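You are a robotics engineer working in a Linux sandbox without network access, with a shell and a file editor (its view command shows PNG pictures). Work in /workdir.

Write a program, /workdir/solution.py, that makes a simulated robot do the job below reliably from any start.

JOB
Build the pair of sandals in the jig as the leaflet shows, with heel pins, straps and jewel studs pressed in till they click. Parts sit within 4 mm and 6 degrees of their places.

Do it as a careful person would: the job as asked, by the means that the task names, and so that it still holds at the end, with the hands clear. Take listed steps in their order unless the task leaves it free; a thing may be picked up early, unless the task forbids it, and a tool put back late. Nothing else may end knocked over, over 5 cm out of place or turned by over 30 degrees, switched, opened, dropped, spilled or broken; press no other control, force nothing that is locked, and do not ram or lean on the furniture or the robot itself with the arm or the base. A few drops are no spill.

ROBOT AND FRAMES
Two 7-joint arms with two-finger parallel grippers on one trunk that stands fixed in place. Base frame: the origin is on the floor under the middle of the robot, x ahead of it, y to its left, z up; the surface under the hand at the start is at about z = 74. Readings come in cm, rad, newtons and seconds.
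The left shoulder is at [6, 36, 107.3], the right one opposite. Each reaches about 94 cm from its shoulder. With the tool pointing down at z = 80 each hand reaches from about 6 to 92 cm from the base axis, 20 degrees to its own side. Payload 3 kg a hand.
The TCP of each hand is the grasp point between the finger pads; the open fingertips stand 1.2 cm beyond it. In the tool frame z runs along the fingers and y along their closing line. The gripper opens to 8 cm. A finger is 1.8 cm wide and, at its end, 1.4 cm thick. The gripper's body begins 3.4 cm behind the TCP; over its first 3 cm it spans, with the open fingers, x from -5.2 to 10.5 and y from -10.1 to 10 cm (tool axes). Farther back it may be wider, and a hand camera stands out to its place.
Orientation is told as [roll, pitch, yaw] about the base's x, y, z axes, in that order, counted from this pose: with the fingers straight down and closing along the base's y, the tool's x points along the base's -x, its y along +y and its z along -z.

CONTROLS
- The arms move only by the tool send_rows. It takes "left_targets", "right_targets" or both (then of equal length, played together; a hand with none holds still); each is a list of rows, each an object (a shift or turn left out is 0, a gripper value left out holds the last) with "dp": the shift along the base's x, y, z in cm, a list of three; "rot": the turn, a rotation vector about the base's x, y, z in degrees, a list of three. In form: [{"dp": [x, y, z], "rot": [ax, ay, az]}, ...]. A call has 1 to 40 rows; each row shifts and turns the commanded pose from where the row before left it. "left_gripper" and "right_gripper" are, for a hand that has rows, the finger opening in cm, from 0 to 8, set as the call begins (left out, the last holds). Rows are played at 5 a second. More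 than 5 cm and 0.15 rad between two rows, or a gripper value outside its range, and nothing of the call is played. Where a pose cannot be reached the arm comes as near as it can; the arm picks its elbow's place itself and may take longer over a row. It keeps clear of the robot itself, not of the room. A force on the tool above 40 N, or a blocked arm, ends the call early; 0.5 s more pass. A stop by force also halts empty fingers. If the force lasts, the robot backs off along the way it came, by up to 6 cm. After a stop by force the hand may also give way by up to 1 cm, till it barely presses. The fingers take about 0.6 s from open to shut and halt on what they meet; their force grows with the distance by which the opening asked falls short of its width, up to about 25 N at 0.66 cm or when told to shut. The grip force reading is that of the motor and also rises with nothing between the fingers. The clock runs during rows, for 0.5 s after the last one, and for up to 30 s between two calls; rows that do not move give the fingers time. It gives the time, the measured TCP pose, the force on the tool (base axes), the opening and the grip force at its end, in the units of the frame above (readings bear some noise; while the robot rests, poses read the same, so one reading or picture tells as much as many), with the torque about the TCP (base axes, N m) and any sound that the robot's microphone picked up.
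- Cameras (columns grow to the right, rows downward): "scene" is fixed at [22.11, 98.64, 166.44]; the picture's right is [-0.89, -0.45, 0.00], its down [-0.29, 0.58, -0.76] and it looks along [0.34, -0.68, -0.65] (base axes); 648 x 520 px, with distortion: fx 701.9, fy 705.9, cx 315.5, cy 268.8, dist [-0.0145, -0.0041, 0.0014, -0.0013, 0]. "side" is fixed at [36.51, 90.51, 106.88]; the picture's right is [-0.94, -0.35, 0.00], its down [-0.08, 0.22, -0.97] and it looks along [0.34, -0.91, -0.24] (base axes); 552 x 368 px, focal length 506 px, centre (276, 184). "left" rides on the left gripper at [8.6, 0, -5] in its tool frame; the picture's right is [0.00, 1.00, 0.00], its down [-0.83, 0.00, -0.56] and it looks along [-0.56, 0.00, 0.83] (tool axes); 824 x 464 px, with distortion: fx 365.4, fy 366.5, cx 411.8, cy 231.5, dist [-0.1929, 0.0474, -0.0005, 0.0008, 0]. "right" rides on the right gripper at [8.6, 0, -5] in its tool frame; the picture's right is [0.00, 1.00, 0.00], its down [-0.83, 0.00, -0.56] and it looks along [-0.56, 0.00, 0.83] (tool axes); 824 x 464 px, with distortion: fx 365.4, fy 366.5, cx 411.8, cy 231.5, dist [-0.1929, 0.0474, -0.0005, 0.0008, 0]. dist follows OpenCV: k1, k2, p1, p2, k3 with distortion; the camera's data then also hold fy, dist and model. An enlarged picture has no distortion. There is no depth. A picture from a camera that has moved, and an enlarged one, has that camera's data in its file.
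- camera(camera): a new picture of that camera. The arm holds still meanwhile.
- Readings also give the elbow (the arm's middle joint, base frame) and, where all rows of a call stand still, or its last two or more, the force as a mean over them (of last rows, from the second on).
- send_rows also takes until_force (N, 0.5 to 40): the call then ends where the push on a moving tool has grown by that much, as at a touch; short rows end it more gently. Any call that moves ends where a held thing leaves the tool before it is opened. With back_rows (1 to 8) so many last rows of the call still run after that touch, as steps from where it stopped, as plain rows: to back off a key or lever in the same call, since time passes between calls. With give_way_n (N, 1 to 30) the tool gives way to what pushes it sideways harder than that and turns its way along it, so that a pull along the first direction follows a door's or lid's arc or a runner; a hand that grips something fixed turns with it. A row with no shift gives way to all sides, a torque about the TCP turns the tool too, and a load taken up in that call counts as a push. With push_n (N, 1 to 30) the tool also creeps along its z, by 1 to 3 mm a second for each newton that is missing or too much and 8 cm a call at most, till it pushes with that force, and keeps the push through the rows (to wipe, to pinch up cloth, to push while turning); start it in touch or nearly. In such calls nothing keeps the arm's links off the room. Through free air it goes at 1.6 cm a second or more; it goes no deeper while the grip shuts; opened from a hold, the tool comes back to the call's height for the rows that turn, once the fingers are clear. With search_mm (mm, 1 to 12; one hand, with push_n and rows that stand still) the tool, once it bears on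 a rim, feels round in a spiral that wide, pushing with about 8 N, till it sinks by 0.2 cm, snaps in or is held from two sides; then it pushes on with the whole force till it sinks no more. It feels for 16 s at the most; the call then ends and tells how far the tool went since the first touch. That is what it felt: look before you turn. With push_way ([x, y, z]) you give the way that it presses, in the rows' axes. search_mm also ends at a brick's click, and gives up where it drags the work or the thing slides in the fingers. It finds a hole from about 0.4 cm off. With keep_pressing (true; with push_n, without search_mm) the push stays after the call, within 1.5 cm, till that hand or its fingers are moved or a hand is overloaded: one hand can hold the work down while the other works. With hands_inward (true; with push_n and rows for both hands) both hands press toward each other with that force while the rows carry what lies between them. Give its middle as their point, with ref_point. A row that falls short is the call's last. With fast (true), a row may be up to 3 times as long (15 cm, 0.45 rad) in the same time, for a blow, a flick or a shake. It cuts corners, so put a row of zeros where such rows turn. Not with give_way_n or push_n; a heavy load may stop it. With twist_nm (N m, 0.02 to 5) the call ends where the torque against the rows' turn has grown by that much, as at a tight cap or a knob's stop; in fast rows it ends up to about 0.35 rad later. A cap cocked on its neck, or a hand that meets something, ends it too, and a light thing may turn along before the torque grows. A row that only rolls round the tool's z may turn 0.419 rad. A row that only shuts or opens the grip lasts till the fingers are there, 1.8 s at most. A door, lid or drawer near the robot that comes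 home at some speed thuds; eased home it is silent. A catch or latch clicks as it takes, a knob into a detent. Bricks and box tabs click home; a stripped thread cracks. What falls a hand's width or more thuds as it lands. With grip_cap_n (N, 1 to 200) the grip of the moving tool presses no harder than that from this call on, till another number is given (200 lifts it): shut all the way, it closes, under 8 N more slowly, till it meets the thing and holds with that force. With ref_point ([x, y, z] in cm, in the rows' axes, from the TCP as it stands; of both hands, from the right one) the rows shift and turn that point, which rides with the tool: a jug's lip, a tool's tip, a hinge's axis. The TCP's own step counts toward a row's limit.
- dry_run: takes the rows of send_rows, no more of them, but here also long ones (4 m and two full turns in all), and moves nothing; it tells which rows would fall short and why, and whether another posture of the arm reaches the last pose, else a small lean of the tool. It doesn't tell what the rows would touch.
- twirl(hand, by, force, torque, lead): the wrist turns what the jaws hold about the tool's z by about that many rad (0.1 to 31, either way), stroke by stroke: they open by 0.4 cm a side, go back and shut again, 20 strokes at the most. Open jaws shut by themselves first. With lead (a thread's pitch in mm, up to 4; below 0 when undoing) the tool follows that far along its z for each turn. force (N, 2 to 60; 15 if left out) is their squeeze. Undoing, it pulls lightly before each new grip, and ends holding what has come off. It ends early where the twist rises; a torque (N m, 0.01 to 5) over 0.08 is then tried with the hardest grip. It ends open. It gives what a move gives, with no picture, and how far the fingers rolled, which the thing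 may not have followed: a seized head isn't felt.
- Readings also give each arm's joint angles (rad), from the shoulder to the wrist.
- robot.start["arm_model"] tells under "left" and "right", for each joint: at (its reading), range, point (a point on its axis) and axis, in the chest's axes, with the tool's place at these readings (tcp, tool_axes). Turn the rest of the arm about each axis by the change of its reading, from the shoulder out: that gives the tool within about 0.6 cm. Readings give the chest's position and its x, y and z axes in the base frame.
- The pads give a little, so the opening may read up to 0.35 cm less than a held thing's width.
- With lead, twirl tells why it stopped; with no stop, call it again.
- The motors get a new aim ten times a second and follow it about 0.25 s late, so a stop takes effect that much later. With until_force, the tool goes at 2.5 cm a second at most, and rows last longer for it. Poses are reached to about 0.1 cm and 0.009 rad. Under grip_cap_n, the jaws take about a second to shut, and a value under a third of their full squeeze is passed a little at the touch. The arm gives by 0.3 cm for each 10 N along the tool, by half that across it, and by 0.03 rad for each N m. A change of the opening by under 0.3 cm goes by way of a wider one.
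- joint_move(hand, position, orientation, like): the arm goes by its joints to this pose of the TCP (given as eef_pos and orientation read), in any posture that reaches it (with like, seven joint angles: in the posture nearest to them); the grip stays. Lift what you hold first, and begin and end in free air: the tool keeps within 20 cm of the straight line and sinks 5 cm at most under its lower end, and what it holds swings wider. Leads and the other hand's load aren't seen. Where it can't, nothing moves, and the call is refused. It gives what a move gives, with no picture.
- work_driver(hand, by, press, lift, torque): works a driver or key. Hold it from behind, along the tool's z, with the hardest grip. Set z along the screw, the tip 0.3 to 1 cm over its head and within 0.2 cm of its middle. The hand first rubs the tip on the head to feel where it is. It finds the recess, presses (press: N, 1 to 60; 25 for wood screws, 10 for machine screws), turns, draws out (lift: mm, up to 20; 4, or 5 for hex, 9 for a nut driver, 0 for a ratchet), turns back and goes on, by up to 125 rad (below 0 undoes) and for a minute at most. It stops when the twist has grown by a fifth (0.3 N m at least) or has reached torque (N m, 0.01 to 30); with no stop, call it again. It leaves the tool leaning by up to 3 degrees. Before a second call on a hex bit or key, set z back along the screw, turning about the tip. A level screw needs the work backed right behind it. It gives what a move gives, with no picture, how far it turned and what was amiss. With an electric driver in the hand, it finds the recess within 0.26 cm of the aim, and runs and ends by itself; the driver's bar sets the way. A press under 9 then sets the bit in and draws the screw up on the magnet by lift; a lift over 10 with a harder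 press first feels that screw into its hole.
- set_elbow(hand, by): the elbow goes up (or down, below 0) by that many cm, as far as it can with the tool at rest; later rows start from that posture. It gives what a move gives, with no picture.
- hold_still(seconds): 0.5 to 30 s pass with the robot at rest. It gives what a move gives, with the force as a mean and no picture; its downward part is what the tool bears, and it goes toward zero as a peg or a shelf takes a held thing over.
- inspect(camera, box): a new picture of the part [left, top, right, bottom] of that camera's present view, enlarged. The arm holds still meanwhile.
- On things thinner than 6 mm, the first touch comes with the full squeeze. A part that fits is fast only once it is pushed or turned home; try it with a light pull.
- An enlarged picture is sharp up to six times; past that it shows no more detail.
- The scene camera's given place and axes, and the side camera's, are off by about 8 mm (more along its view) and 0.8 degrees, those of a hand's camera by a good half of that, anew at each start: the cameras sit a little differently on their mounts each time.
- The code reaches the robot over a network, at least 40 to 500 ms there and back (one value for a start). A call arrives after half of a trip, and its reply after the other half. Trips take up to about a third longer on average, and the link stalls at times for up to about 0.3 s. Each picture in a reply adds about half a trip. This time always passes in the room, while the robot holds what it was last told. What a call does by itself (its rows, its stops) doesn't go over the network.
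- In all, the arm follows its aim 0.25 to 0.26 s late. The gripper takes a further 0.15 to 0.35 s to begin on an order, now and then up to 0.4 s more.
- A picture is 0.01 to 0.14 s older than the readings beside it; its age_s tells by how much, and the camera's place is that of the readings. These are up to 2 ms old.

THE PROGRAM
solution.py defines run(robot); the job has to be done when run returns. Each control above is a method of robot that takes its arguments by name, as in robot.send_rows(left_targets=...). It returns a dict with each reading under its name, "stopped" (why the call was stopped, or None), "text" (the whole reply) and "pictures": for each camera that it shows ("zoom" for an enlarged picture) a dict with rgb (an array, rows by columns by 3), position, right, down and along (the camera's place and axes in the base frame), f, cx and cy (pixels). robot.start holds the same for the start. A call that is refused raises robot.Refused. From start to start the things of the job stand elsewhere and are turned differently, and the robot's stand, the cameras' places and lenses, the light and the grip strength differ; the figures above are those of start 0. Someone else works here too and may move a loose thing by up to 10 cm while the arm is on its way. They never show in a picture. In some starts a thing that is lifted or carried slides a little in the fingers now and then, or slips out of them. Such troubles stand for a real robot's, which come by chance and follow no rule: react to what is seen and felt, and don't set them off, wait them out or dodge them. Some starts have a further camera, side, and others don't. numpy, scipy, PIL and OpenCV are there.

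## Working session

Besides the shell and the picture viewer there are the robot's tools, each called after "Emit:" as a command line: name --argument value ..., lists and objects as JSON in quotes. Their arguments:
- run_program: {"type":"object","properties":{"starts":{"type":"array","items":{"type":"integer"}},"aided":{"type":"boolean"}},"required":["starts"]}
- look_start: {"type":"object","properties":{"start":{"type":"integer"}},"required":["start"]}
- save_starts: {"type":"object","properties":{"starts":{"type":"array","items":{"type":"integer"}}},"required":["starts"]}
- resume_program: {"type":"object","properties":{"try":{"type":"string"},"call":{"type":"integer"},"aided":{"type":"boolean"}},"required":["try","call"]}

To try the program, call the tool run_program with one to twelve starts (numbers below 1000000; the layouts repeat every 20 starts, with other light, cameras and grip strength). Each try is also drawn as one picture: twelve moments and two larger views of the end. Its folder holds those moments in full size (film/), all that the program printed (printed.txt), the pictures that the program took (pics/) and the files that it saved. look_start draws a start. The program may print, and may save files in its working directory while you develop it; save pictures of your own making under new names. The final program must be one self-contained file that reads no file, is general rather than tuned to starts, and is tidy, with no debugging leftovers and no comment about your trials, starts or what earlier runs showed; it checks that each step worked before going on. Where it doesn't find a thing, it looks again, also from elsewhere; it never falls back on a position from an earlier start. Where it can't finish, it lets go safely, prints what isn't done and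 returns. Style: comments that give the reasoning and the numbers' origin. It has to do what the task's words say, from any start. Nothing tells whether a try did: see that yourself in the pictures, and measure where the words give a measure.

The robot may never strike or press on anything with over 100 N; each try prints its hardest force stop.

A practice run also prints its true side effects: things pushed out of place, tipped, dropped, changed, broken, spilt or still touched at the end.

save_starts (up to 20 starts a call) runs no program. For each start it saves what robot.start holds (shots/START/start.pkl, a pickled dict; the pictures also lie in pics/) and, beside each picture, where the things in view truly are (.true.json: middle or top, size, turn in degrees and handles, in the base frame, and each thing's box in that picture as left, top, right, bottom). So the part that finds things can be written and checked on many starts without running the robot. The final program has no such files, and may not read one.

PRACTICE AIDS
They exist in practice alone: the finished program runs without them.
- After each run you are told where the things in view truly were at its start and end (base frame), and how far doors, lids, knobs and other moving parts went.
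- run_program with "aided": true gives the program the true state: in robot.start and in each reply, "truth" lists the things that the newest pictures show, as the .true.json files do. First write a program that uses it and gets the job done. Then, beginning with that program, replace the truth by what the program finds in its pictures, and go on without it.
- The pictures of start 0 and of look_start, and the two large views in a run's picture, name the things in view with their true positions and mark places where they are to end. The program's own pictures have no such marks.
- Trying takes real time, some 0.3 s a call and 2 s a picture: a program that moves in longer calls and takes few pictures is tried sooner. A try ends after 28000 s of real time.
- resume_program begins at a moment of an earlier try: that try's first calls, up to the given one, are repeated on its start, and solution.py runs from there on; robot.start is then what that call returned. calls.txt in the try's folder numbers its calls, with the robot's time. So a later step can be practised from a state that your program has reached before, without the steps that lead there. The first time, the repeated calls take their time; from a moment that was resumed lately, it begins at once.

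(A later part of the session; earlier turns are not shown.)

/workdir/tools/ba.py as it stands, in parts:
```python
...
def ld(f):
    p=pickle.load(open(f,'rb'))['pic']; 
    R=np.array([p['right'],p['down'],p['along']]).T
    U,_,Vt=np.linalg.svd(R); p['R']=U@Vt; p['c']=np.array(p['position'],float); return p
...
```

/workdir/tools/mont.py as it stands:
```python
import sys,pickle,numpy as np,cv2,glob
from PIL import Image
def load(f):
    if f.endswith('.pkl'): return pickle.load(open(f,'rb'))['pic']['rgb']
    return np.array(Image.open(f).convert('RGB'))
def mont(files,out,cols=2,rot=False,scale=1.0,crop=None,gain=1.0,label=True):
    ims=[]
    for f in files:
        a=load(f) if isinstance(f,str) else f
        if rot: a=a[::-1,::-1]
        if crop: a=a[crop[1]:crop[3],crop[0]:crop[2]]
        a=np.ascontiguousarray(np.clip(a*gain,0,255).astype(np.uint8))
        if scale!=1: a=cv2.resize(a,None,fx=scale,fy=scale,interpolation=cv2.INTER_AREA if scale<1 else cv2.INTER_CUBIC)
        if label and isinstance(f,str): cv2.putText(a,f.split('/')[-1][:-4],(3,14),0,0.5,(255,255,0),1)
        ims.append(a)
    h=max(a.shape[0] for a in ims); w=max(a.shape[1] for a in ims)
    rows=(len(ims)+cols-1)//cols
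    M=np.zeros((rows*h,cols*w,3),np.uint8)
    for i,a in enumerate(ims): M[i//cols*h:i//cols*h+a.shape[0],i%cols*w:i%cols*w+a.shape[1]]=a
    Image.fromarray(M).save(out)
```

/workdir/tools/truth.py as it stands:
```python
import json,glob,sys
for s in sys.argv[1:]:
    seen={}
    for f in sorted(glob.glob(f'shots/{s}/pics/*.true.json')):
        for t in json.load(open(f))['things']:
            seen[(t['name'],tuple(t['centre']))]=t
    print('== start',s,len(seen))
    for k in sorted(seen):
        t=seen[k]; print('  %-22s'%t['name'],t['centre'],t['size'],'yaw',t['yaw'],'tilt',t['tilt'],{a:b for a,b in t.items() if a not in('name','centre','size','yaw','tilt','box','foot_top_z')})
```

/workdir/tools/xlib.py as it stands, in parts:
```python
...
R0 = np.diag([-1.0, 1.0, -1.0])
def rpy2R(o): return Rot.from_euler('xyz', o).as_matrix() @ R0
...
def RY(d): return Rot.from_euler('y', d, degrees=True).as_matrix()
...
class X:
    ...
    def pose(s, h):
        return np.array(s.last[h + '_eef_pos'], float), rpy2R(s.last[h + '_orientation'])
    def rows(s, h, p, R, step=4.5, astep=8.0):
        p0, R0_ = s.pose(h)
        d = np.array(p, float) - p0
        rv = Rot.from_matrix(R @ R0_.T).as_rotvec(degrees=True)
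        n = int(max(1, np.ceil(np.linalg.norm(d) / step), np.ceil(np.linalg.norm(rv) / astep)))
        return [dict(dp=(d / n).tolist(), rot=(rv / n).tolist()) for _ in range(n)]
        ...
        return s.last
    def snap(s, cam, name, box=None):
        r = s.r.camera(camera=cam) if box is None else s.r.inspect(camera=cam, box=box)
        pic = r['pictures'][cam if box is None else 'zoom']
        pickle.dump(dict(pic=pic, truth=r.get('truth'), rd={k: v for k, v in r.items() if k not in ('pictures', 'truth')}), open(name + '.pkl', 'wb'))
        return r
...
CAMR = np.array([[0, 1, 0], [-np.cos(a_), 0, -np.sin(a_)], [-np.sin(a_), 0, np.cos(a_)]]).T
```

```bash
cd /workdir; for s in 0 1 5 17; do diff <(python3 tools/truth.py $s | tail -n +2) <(python3 tools/truth.py $((s+20)) | tail -n +2) | wc -l; done; python3 - <<'E'
import sys; sys.path.insert(0,'tools')
from mont import *
import pickle
mont([f'shots/{i}/pics/000_left.png' for i in range(0,20)],'view/a.png',4,True,scale=0.55,label=False)
mont([f'shots/{i}/pics/000_right.png' for i in range(20,40)],'view/b.png',4,True,scale=0.55,label=False)
for i in range(0,40,3):
    d=pickle.load(open(f'shots/{i}/start.pkl','rb')); p=d['pictures']
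    print(i,list(p),d['left_eef_pos'],d['right_eef_pos'],d['chest position'],p['left']['f'],p['left']['rgb'].shape,p['left'].get('dist'),p['right']['f'], np.round(np.array(p['left']['position'])-d['left_eef_pos'],2),p['left']['along'])
E
```

```text
0
0
12
14
0 ['scene', 'right', 'left', 'side'] [47.85, 22.43, 104.26] [52.98, -27.76, 102.82] [0.01, -0.01, 107.3] 365.4 (464, 824, 3) [-0.1929  0.0474 -0.0005  0.0008  0.    ] 365.4 [-8.6  -0.05  5.07] [ 5.631e-01  7.000e-04 -8.264e-01]
3 ['scene', 'right', 'left', 'side'] [53.19, 24.86, 105.29] [57.71, -20.57, 100.92] [-0.02, -0.01, 107.29] 365.4 (464, 824, 3) [-0.1929  0.0474 -0.0005  0.0008  0.    ] 365.4 [-8.58 -0.04  5.07] [ 5.606e-01  7.000e-04 -8.281e-01]
6 ['scene', 'right', 'left', 'side'] [56.82, 33.73, 104.09] [67.88, -16.2, 102.76] [0.0, 0.0, 107.32] 365.4 (464, 824, 3) [-0.1929  0.0474 -0.0005  0.0008  0.    ] 365.4 [-8.64 -0.05  5.05] [ 0.5624 -0.0014 -0.8269]
9 ['scene', 'right', 'left', 'side'] [50.57, 28.5, 104.16] [55.82, -13.53, 104.32] [0.0, -0.01, 107.31] 365.4 (464, 824, 3) [-0.1929  0.0474 -0.0005  0.0008  0.    ] 365.4 [-8.66 -0.04  5.09] [ 0.563   0.001  -0.8266]
12 ['scene', 'right', 'left', 'side'] [59.31, 26.28, 107.31] [49.63, -18.1, 100.47] [-0.01, -0.01, 107.3] 365.4 (464, 824, 3) [-0.1929  0.0474 -0.0005  0.0008  0.    ] 365.4 [-8.6   0.01  5.09] [ 0.5624  0.0012 -0.8269]
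15 ['scene', 'right', 'left', 'side'] [53.11, 16.11, 104.27] [56.81, -31.61, 99.64] [0.01, -0.0, 107.3] 365.4 (464, 824, 3) [-0.1929  0.0474 -0.0005  0.0008  0.    ] 365.4 [-8.59  0.    5.05] [ 5.628e-01 -8.000e-04 -8.266e-01]
18 ['scene', 'right', 'left', 'side'] [47.64, 33.72, 107.62] [60.34, -13.34, 99.88] [0.0, -0.01, 107.31] 365.4 (464, 824, 3) [-0.1929  0.0474 -0.0005  0.0008  0.    ] 365.4 [-8.56 -0.05  5.08] [ 0.5616  0.0015 -0.8275]
21 ['scene', 'right', 'left', 'side'] [54.65, 23.67, 104.5] [53.49, -27.41, 107.49] [-0.01, -0.02, 107.32] 365.4 (464, 824, 3) [-0.1929  0.0474 -0.0005  0.0008  0.    ] 365.4 [-8.61 -0.07  5.07] [ 0.5629  0.     -0.8265]
24 ['scene', 'right', 'left', 'side'] [55.58, 20.75, 100.2] [62.39, -26.69, 98.57] [-0.01, 0.0, 107.31] 365.4 (464, 824, 3) [-0.1929  0.0474 -0.0005  0.0008  0.    ] 365.4 [-8.62 -0.06  5.1 ] [ 5.625e-01 -4.000e-04 -8.267e-01]
27 ['scene', 'right', 'left', 'side'] [66.28, 16.45, 106.14] [55.9, -32.09, 99.93] [-0.01, 0.01, 107.3] 365.4 (464, 824, 3) [-0.1929  0.0474 -0.0005  0.0008  0.    ] 365.4 [-8.64  0.03  5.09] [ 0.5624 -0.0009 -0.8268]
30 ['scene', 'right', 'left', 'side'] [57.35, 16.86, 105.94] [52.26, -29.57, 104.74] [-0.0, 0.01, 107.3] 365.4 (464, 824, 3) [-0.1929  0.0474 -0.0005  0.0008  0.    ] 365.4 [-8.65 -0.01  5.05] [ 0.5628  0.0014 -0.8266]
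33 ['scene', 'right', 'left', 'side'] [57.78, 24.58, 98.5] [50.48, -15.66, 100.65] [-0.0, -0.0, 107.3] 365.4 (464, 824, 3) [-0.1929  0.0474 -0.0005  0.0008  0.    ] 365.4 [-8.6  -0.04  5.09] [ 5.629e-01  3.000e-04 -8.265e-01]
36 ['scene', 'right', 'left', 'side'] [41.15, 32.03, 106.42] [66.84, -11.99, 101.59] [-0.01, -0.0, 107.29] 365.4 (464, 824, 3) [-0.1929  0.0474 -0.0005  0.0008  0.    ] 365.4 [-8.59 -0.01  5.06] [ 0.5633 -0.0013 -0.8262]
39 ['scene', 'right', 'left', 'side'] [61.86, 20.61, 107.07] [53.45, -21.24, 108.41] [0.01, 0.01, 107.3] 365.4 (464, 824, 3) [-0.1929  0.0474 -0.0005  0.0008  0.    ] 365.4 [-8.68  0.02  4.63] [ 5.624e-01  1.000e-04 -8.270e-01]
```

View /workdir/view/a.png

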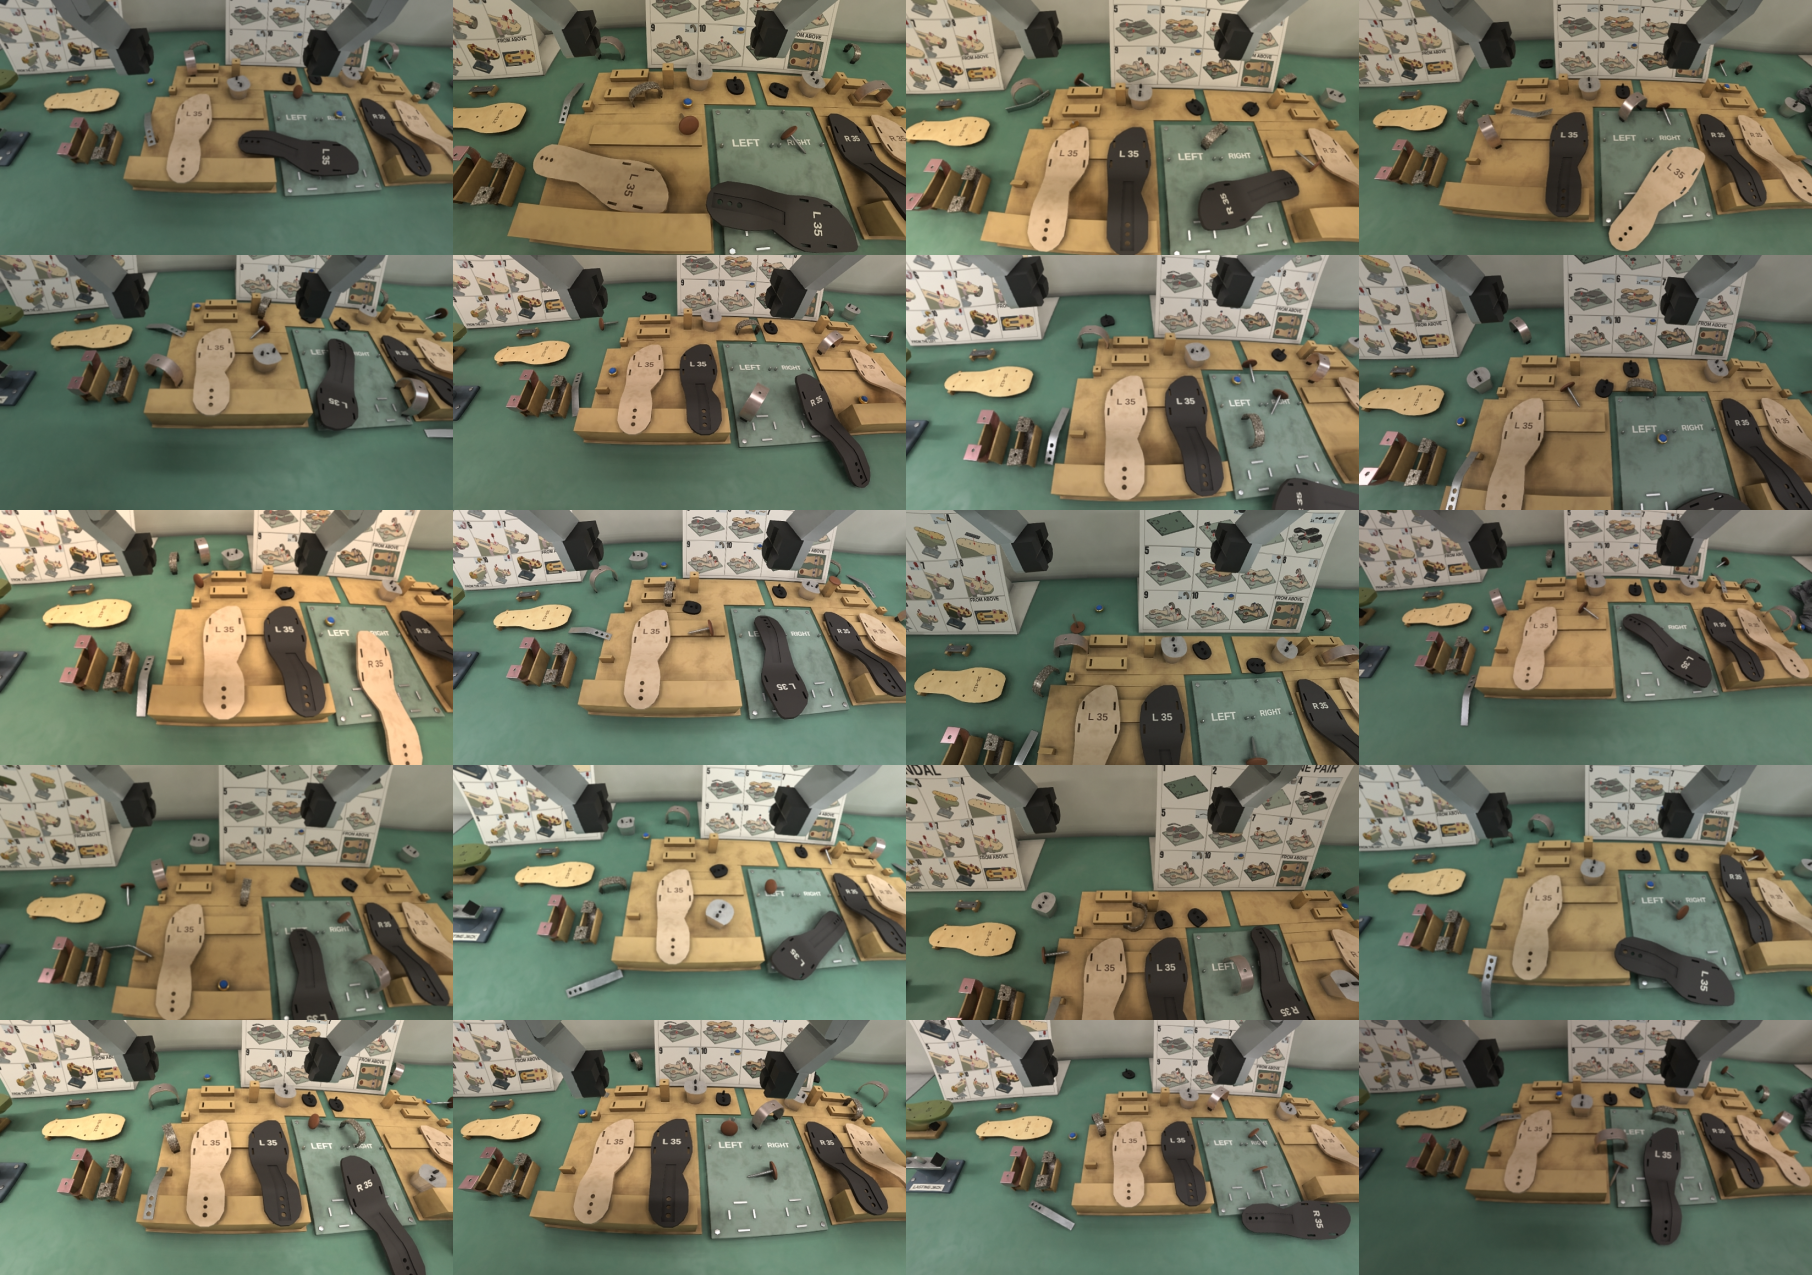

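View /workdir/view/b.png

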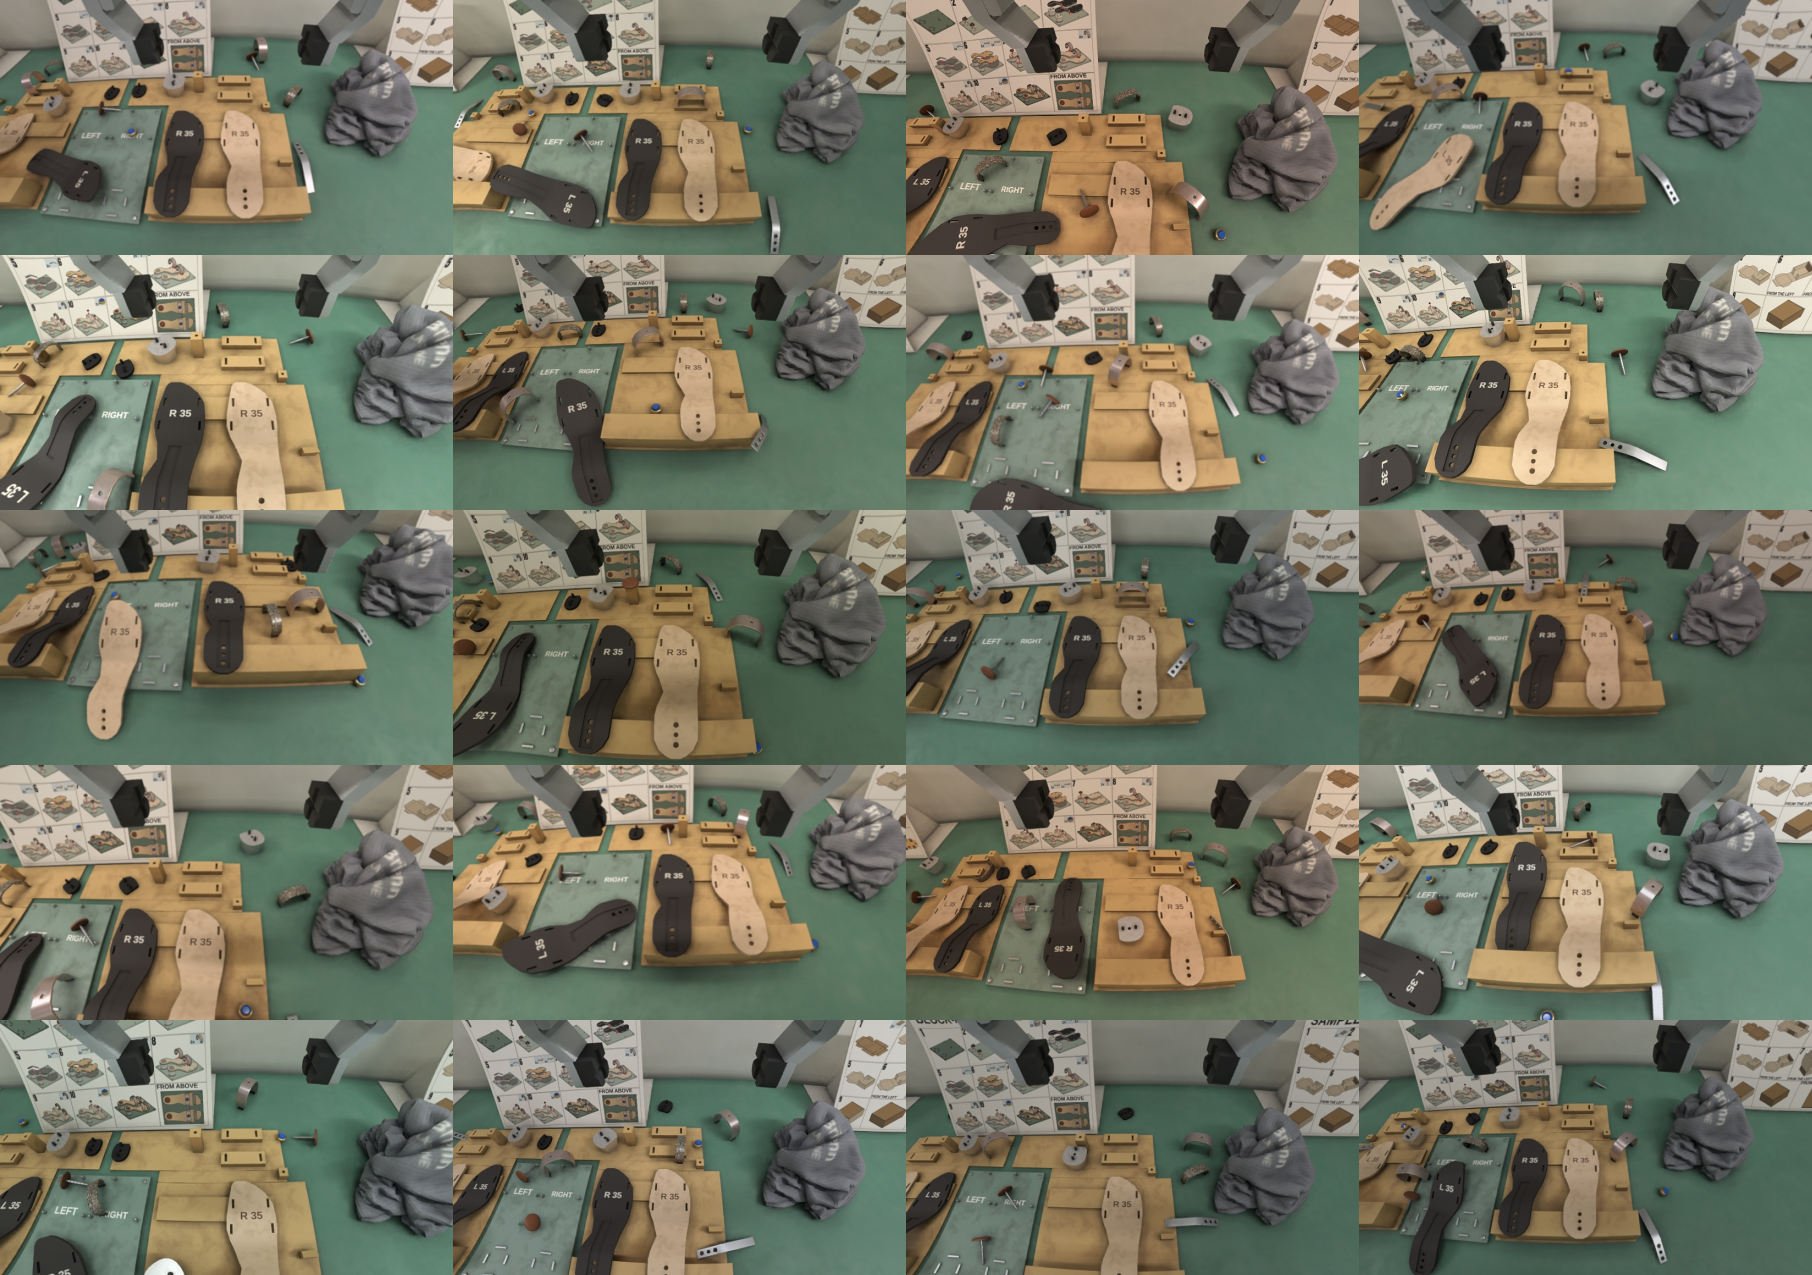

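```bash
cd /workdir; for s in $(seq 0 19); do echo -n "$s:$(diff <(python3 tools/truth.py $s | tail -n +2) <(python3 tools/truth.py $((s+20)) | tail -n +2) | grep -c '^<') "; done; echo; for s in 5 17; do diff <(python3 tools/truth.py $s | tail -n +2) <(python3 tools/truth.py $((s+20)) | tail -n +2) | grep '^[<>]'; done; python3 - <<'E'
import sys; sys.path.insert(0,'tools')
from ba import *; from xlib import rpy2R,CAMR
import glob
P=[];Q=[]
for f in sorted(glob.glob('runs/005_start0/c0*.pkl')):
    d=pickle.load(open(f,'rb')); p=ld(f); rd=d['rd']
    print([k for k in rd][:3] if 'left_eef_pos' not in rd else '', end='')
    P.append(p)
print(rd)
for i in range(40):
    d=pickle.load(open(f'shots/{i}/start.pkl','rb'))
    o=[]
    for h in ('left','right'):
        p=d['pictures'][h]; R=rpy2R(d[h+'_orientation']); Rc=np.array([p['right'],p['down'],p['along']]).T
        o+=list(np.round(R.T@(p['position']-np.array(d[h+'_eef_pos'])),2))+list(np.round(Rot.from_matrix((R@CAMR).T@Rc).as_rotvec()*1000,1))
    if i%3==0 or abs(o[2]+5.07)>.1 or abs(o[8]+5.)>.1: print(i,[float(a) for a in o],d['left_orientation'])
E
```

```text
0:0 1:0 2:3 3:1 4:7 5:3 6:3 7:4 8:5 9:0 10:0 11:5 12:3 13:3 14:5 15:0 16:0 17:4 18:0 19:2 
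<   bent shank             [60.2, 48.9, 74.1] [10.3, 1.5, 3.4] yaw -168.0 tilt 18 {}
>   bent shank             [60.3, 48.8, 74.1] [10.3, 1.5, 3.4] yaw -168.0 tilt 18 {}
<   jewel stud             [64.9, 41.6, 75.2] [2.0, 2.0, 1.6] yaw 153.0 tilt 0 {}
>   jewel stud             [64.9, 41.5, 75.2] [2.0, 2.0, 1.6] yaw 153.0 tilt 0 {}
<   padded heel pin        [81.5, 46.1, 74.9] [3.4, 3.4, 5.2] yaw -147.0 tilt 71 {}
>   padded heel pin        [81.5, 46.0, 74.9] [3.4, 3.4, 5.2] yaw -147.0 tilt 71 {}
<   bent shank             [57.2, -30.9, 74.3] [10.3, 1.5, 3.4] yaw -79.0 tilt 15 {}
<   bent shank             [82.4, 44.9, 74.3] [10.3, 1.5, 3.4] yaw 79.0 tilt 15 {}
>   bent shank             [57.3, -30.9, 74.3] [10.3, 1.5, 3.4] yaw -79.0 tilt 15 {}
>   bent shank             [82.4, 45.0, 74.3] [10.3, 1.5, 3.4] yaw 80.0 tilt 15 {}
<   low glitter strap      [94.9, 34.5, 75.9] [1.8, 6.2, 3.8] yaw -60.0 tilt 0 {}
>   low glitter strap      [94.8, 34.5, 75.9] [1.8, 6.2, 3.8] yaw -60.0 tilt 0 {}
<   pegged heel            [79.9, 18.5, 76.6] [4.7, 5.1, 4.4] yaw -1.0 tilt 0 {}
>   pegged heel            [79.9, 18.6, 76.6] [4.7, 5.1, 4.4] yaw -1.0 tilt 0 {}
['stopped', 'text', '1.26 times; it has an f, cx and cy of its own']['stopped', 'text', '1.26 times; it has an f, cx and cy of its own']['stopped', 'text', '1.26 times; it has an f, cx and cy of its own']['stopped', 'text', '1.26 times; it has an f, cx and cy of its own']['stopped', 'text', '1.26 times; it has an f, cx and cy of its own']['stopped', 'text', '1.26 times; it has an f, cx and cy of its own']['stopped', 'text', '1.26 times; it has an f, cx and cy of its own']['stopped', 'text', '1.26 times; it has an f, cx and cy of its own']['stopped', 'text', '1.26 times; it has an f, cx and cy of its own']['stopped', 'text', '1.26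 times; it has an f, cx and cy of its own']{'stopped': None, 'text': '1.26 times; it has an f, cx and cy of its own', '1.26 times; it has an f, cx and cy of its own': ''}
0 [8.6, -0.05, -5.07, -0.2, 0.7, 0.4, 8.6, 0.16, -4.99, 0.1, 0.4, 0.6] [0.0, 0.0, 0.0]
3 [8.58, -0.04, -5.07, 2.8, 0.7, -1.1, 8.67, 0.08, -4.99, 3.0, 0.7, -1.4] [0.0, 0.0, 0.0]
6 [8.64, -0.05, -5.05, 0.6, -1.3, 0.4, 8.5, 0.07, -4.96, 0.9, -1.3, 0.2] [0.0, 0.0, 0.0]
9 [8.66, -0.04, -5.09, -0.0, 1.0, 0.7, 8.45, 0.0, -4.99, 0.1, 1.0, 0.5] [0.0, 0.0, 0.0]
12 [8.6, 0.01, -5.09, 0.6, 1.2, -0.0, 8.7, 0.01, -5.01, 0.5, 1.3, -0.1] [0.0, 0.0, 0.0]
15 [8.59, 0.0, -5.05, 0.1, -0.8, -2.3, 8.73, 0.06, -4.98, 0.1, -0.5, -1.9] [0.0, 0.0, 0.0]
18 [8.56, -0.05, -5.08, 1.6, 1.5, 0.6, 8.64, 0.17, -4.94, 1.1, 1.4, 0.6] [0.0, 0.0, 0.0]
20 [8.65, 0.0, -5.07, -1.1, 0.4, 0.2, 8.53, -0.12, -4.86, -0.7, 0.2, 0.5] [0.0, 0.0, 0.0]
21 [8.61, -0.07, -5.07, 0.0, 0.0, -0.5, 8.56, 0.14, -5.01, -0.2, 0.3, -0.4] [0.0, 0.0, 0.0]
24 [8.62, -0.06, -5.1, 0.4, -0.4, 0.1, 8.53, 0.1, -4.97, 0.4, -0.5, 0.3] [0.0, 0.0, 0.0]
27 [8.64, 0.03, -5.09, 0.6, -0.9, 0.4, 8.64, -0.13, -5.02, 0.7, -0.9, 0.6] [0.0, 0.0, 0.0]
30 [8.65, -0.01, -5.05, 0.1, 1.4, -2.1, 8.55, -0.1, -5.0, 0.5, 1.4, -2.2] [0.0, 0.0, 0.0]
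33 [8.6, -0.04, -5.09, 0.0, 0.3, 0.2, 8.55, 0.09, -5.0, 1.4, 0.6, -0.0] [0.0, 0.0, 0.0]
36 [8.59, -0.01, -5.06, -0.5, -1.3, -0.3, 8.69, 0.08, -4.97, -0.4, -1.4, -0.5] [0.0, 0.0, 0.0]
39 [8.68, 0.02, -4.63, 0.7, 0.1, 0.2, 8.56, -0.12, -4.99, 1.2, -0.6, 0.0] [0.0, 0.0, 0.0]
```

```bash
cd /workdir; python3 - <<'E'
s=open('tools/xlib.py').read()
s=s.replace("rd={k: v for k, v in r.items() if k not in ('pictures', 'truth')})","rd={k: v for k, v in s.last.items() if k not in ('pictures', 'truth', 'arm_model')})")
s=s.replace("    def snap(s,","""    def go2(s, pl, Rl, pr, Rr):
        n = max(len(s.rows('left', pl, Rl)), len(s.rows('right', pr, Rr)))
        a = {}
        for h, p, R in (('left', pl, Rl), ('right', pr, Rr)):
            p0, R_ = s.pose(h)
            a[h + '_targets'] = [dict(dp=((np.array(p) - p0) / n).tolist(), rot=(Rot.from_matrix(R @ R_.T).as_rotvec(degrees=True) / n).tolist())] * n + [{}] * 2
        s.last = s.r.send_rows(**a)
        if s.last['stopped']: print('stopped', s.last['stopped'])
    def snap(s,""")
open('tools/xlib.py','w').write(s)
E
cat tools/xlib.py > solution.py; cat >> solution.py <<'E'
def run(robot):
    x = X(robot)
    T = {t['name']: t for t in robot.start['truth']}
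    rf, lf = T['right footbed'], T['left footbed']
    y0 = round(rf['centre'][1] + 27.6 if rf['yaw'] == 0 and rf['tilt'] == 0 else lf['centre'][1] - 27.6)
    print('y0', y0, time.time())
    k = 0
    for X_, pitch, cols in ((42, 15, (0, 1)), (62, 15, (1, 0)), (80, 0, (0, 1))):
        for c in cols:
            R = RY(pitch) @ R0; z = 94 if pitch else 96
            x.go2([X_, y0 + (12, 36)[c], z], R, [X_, y0 - (36, 12)[c], z], R)
            x.snap('left', 'L%d' % k); x.snap('right', 'R%d' % k); k += 1
    print(time.time())
    import os; print(os.getcwd(), os.cpu_count(), os.uname())
E
```

```text
(no output)
```

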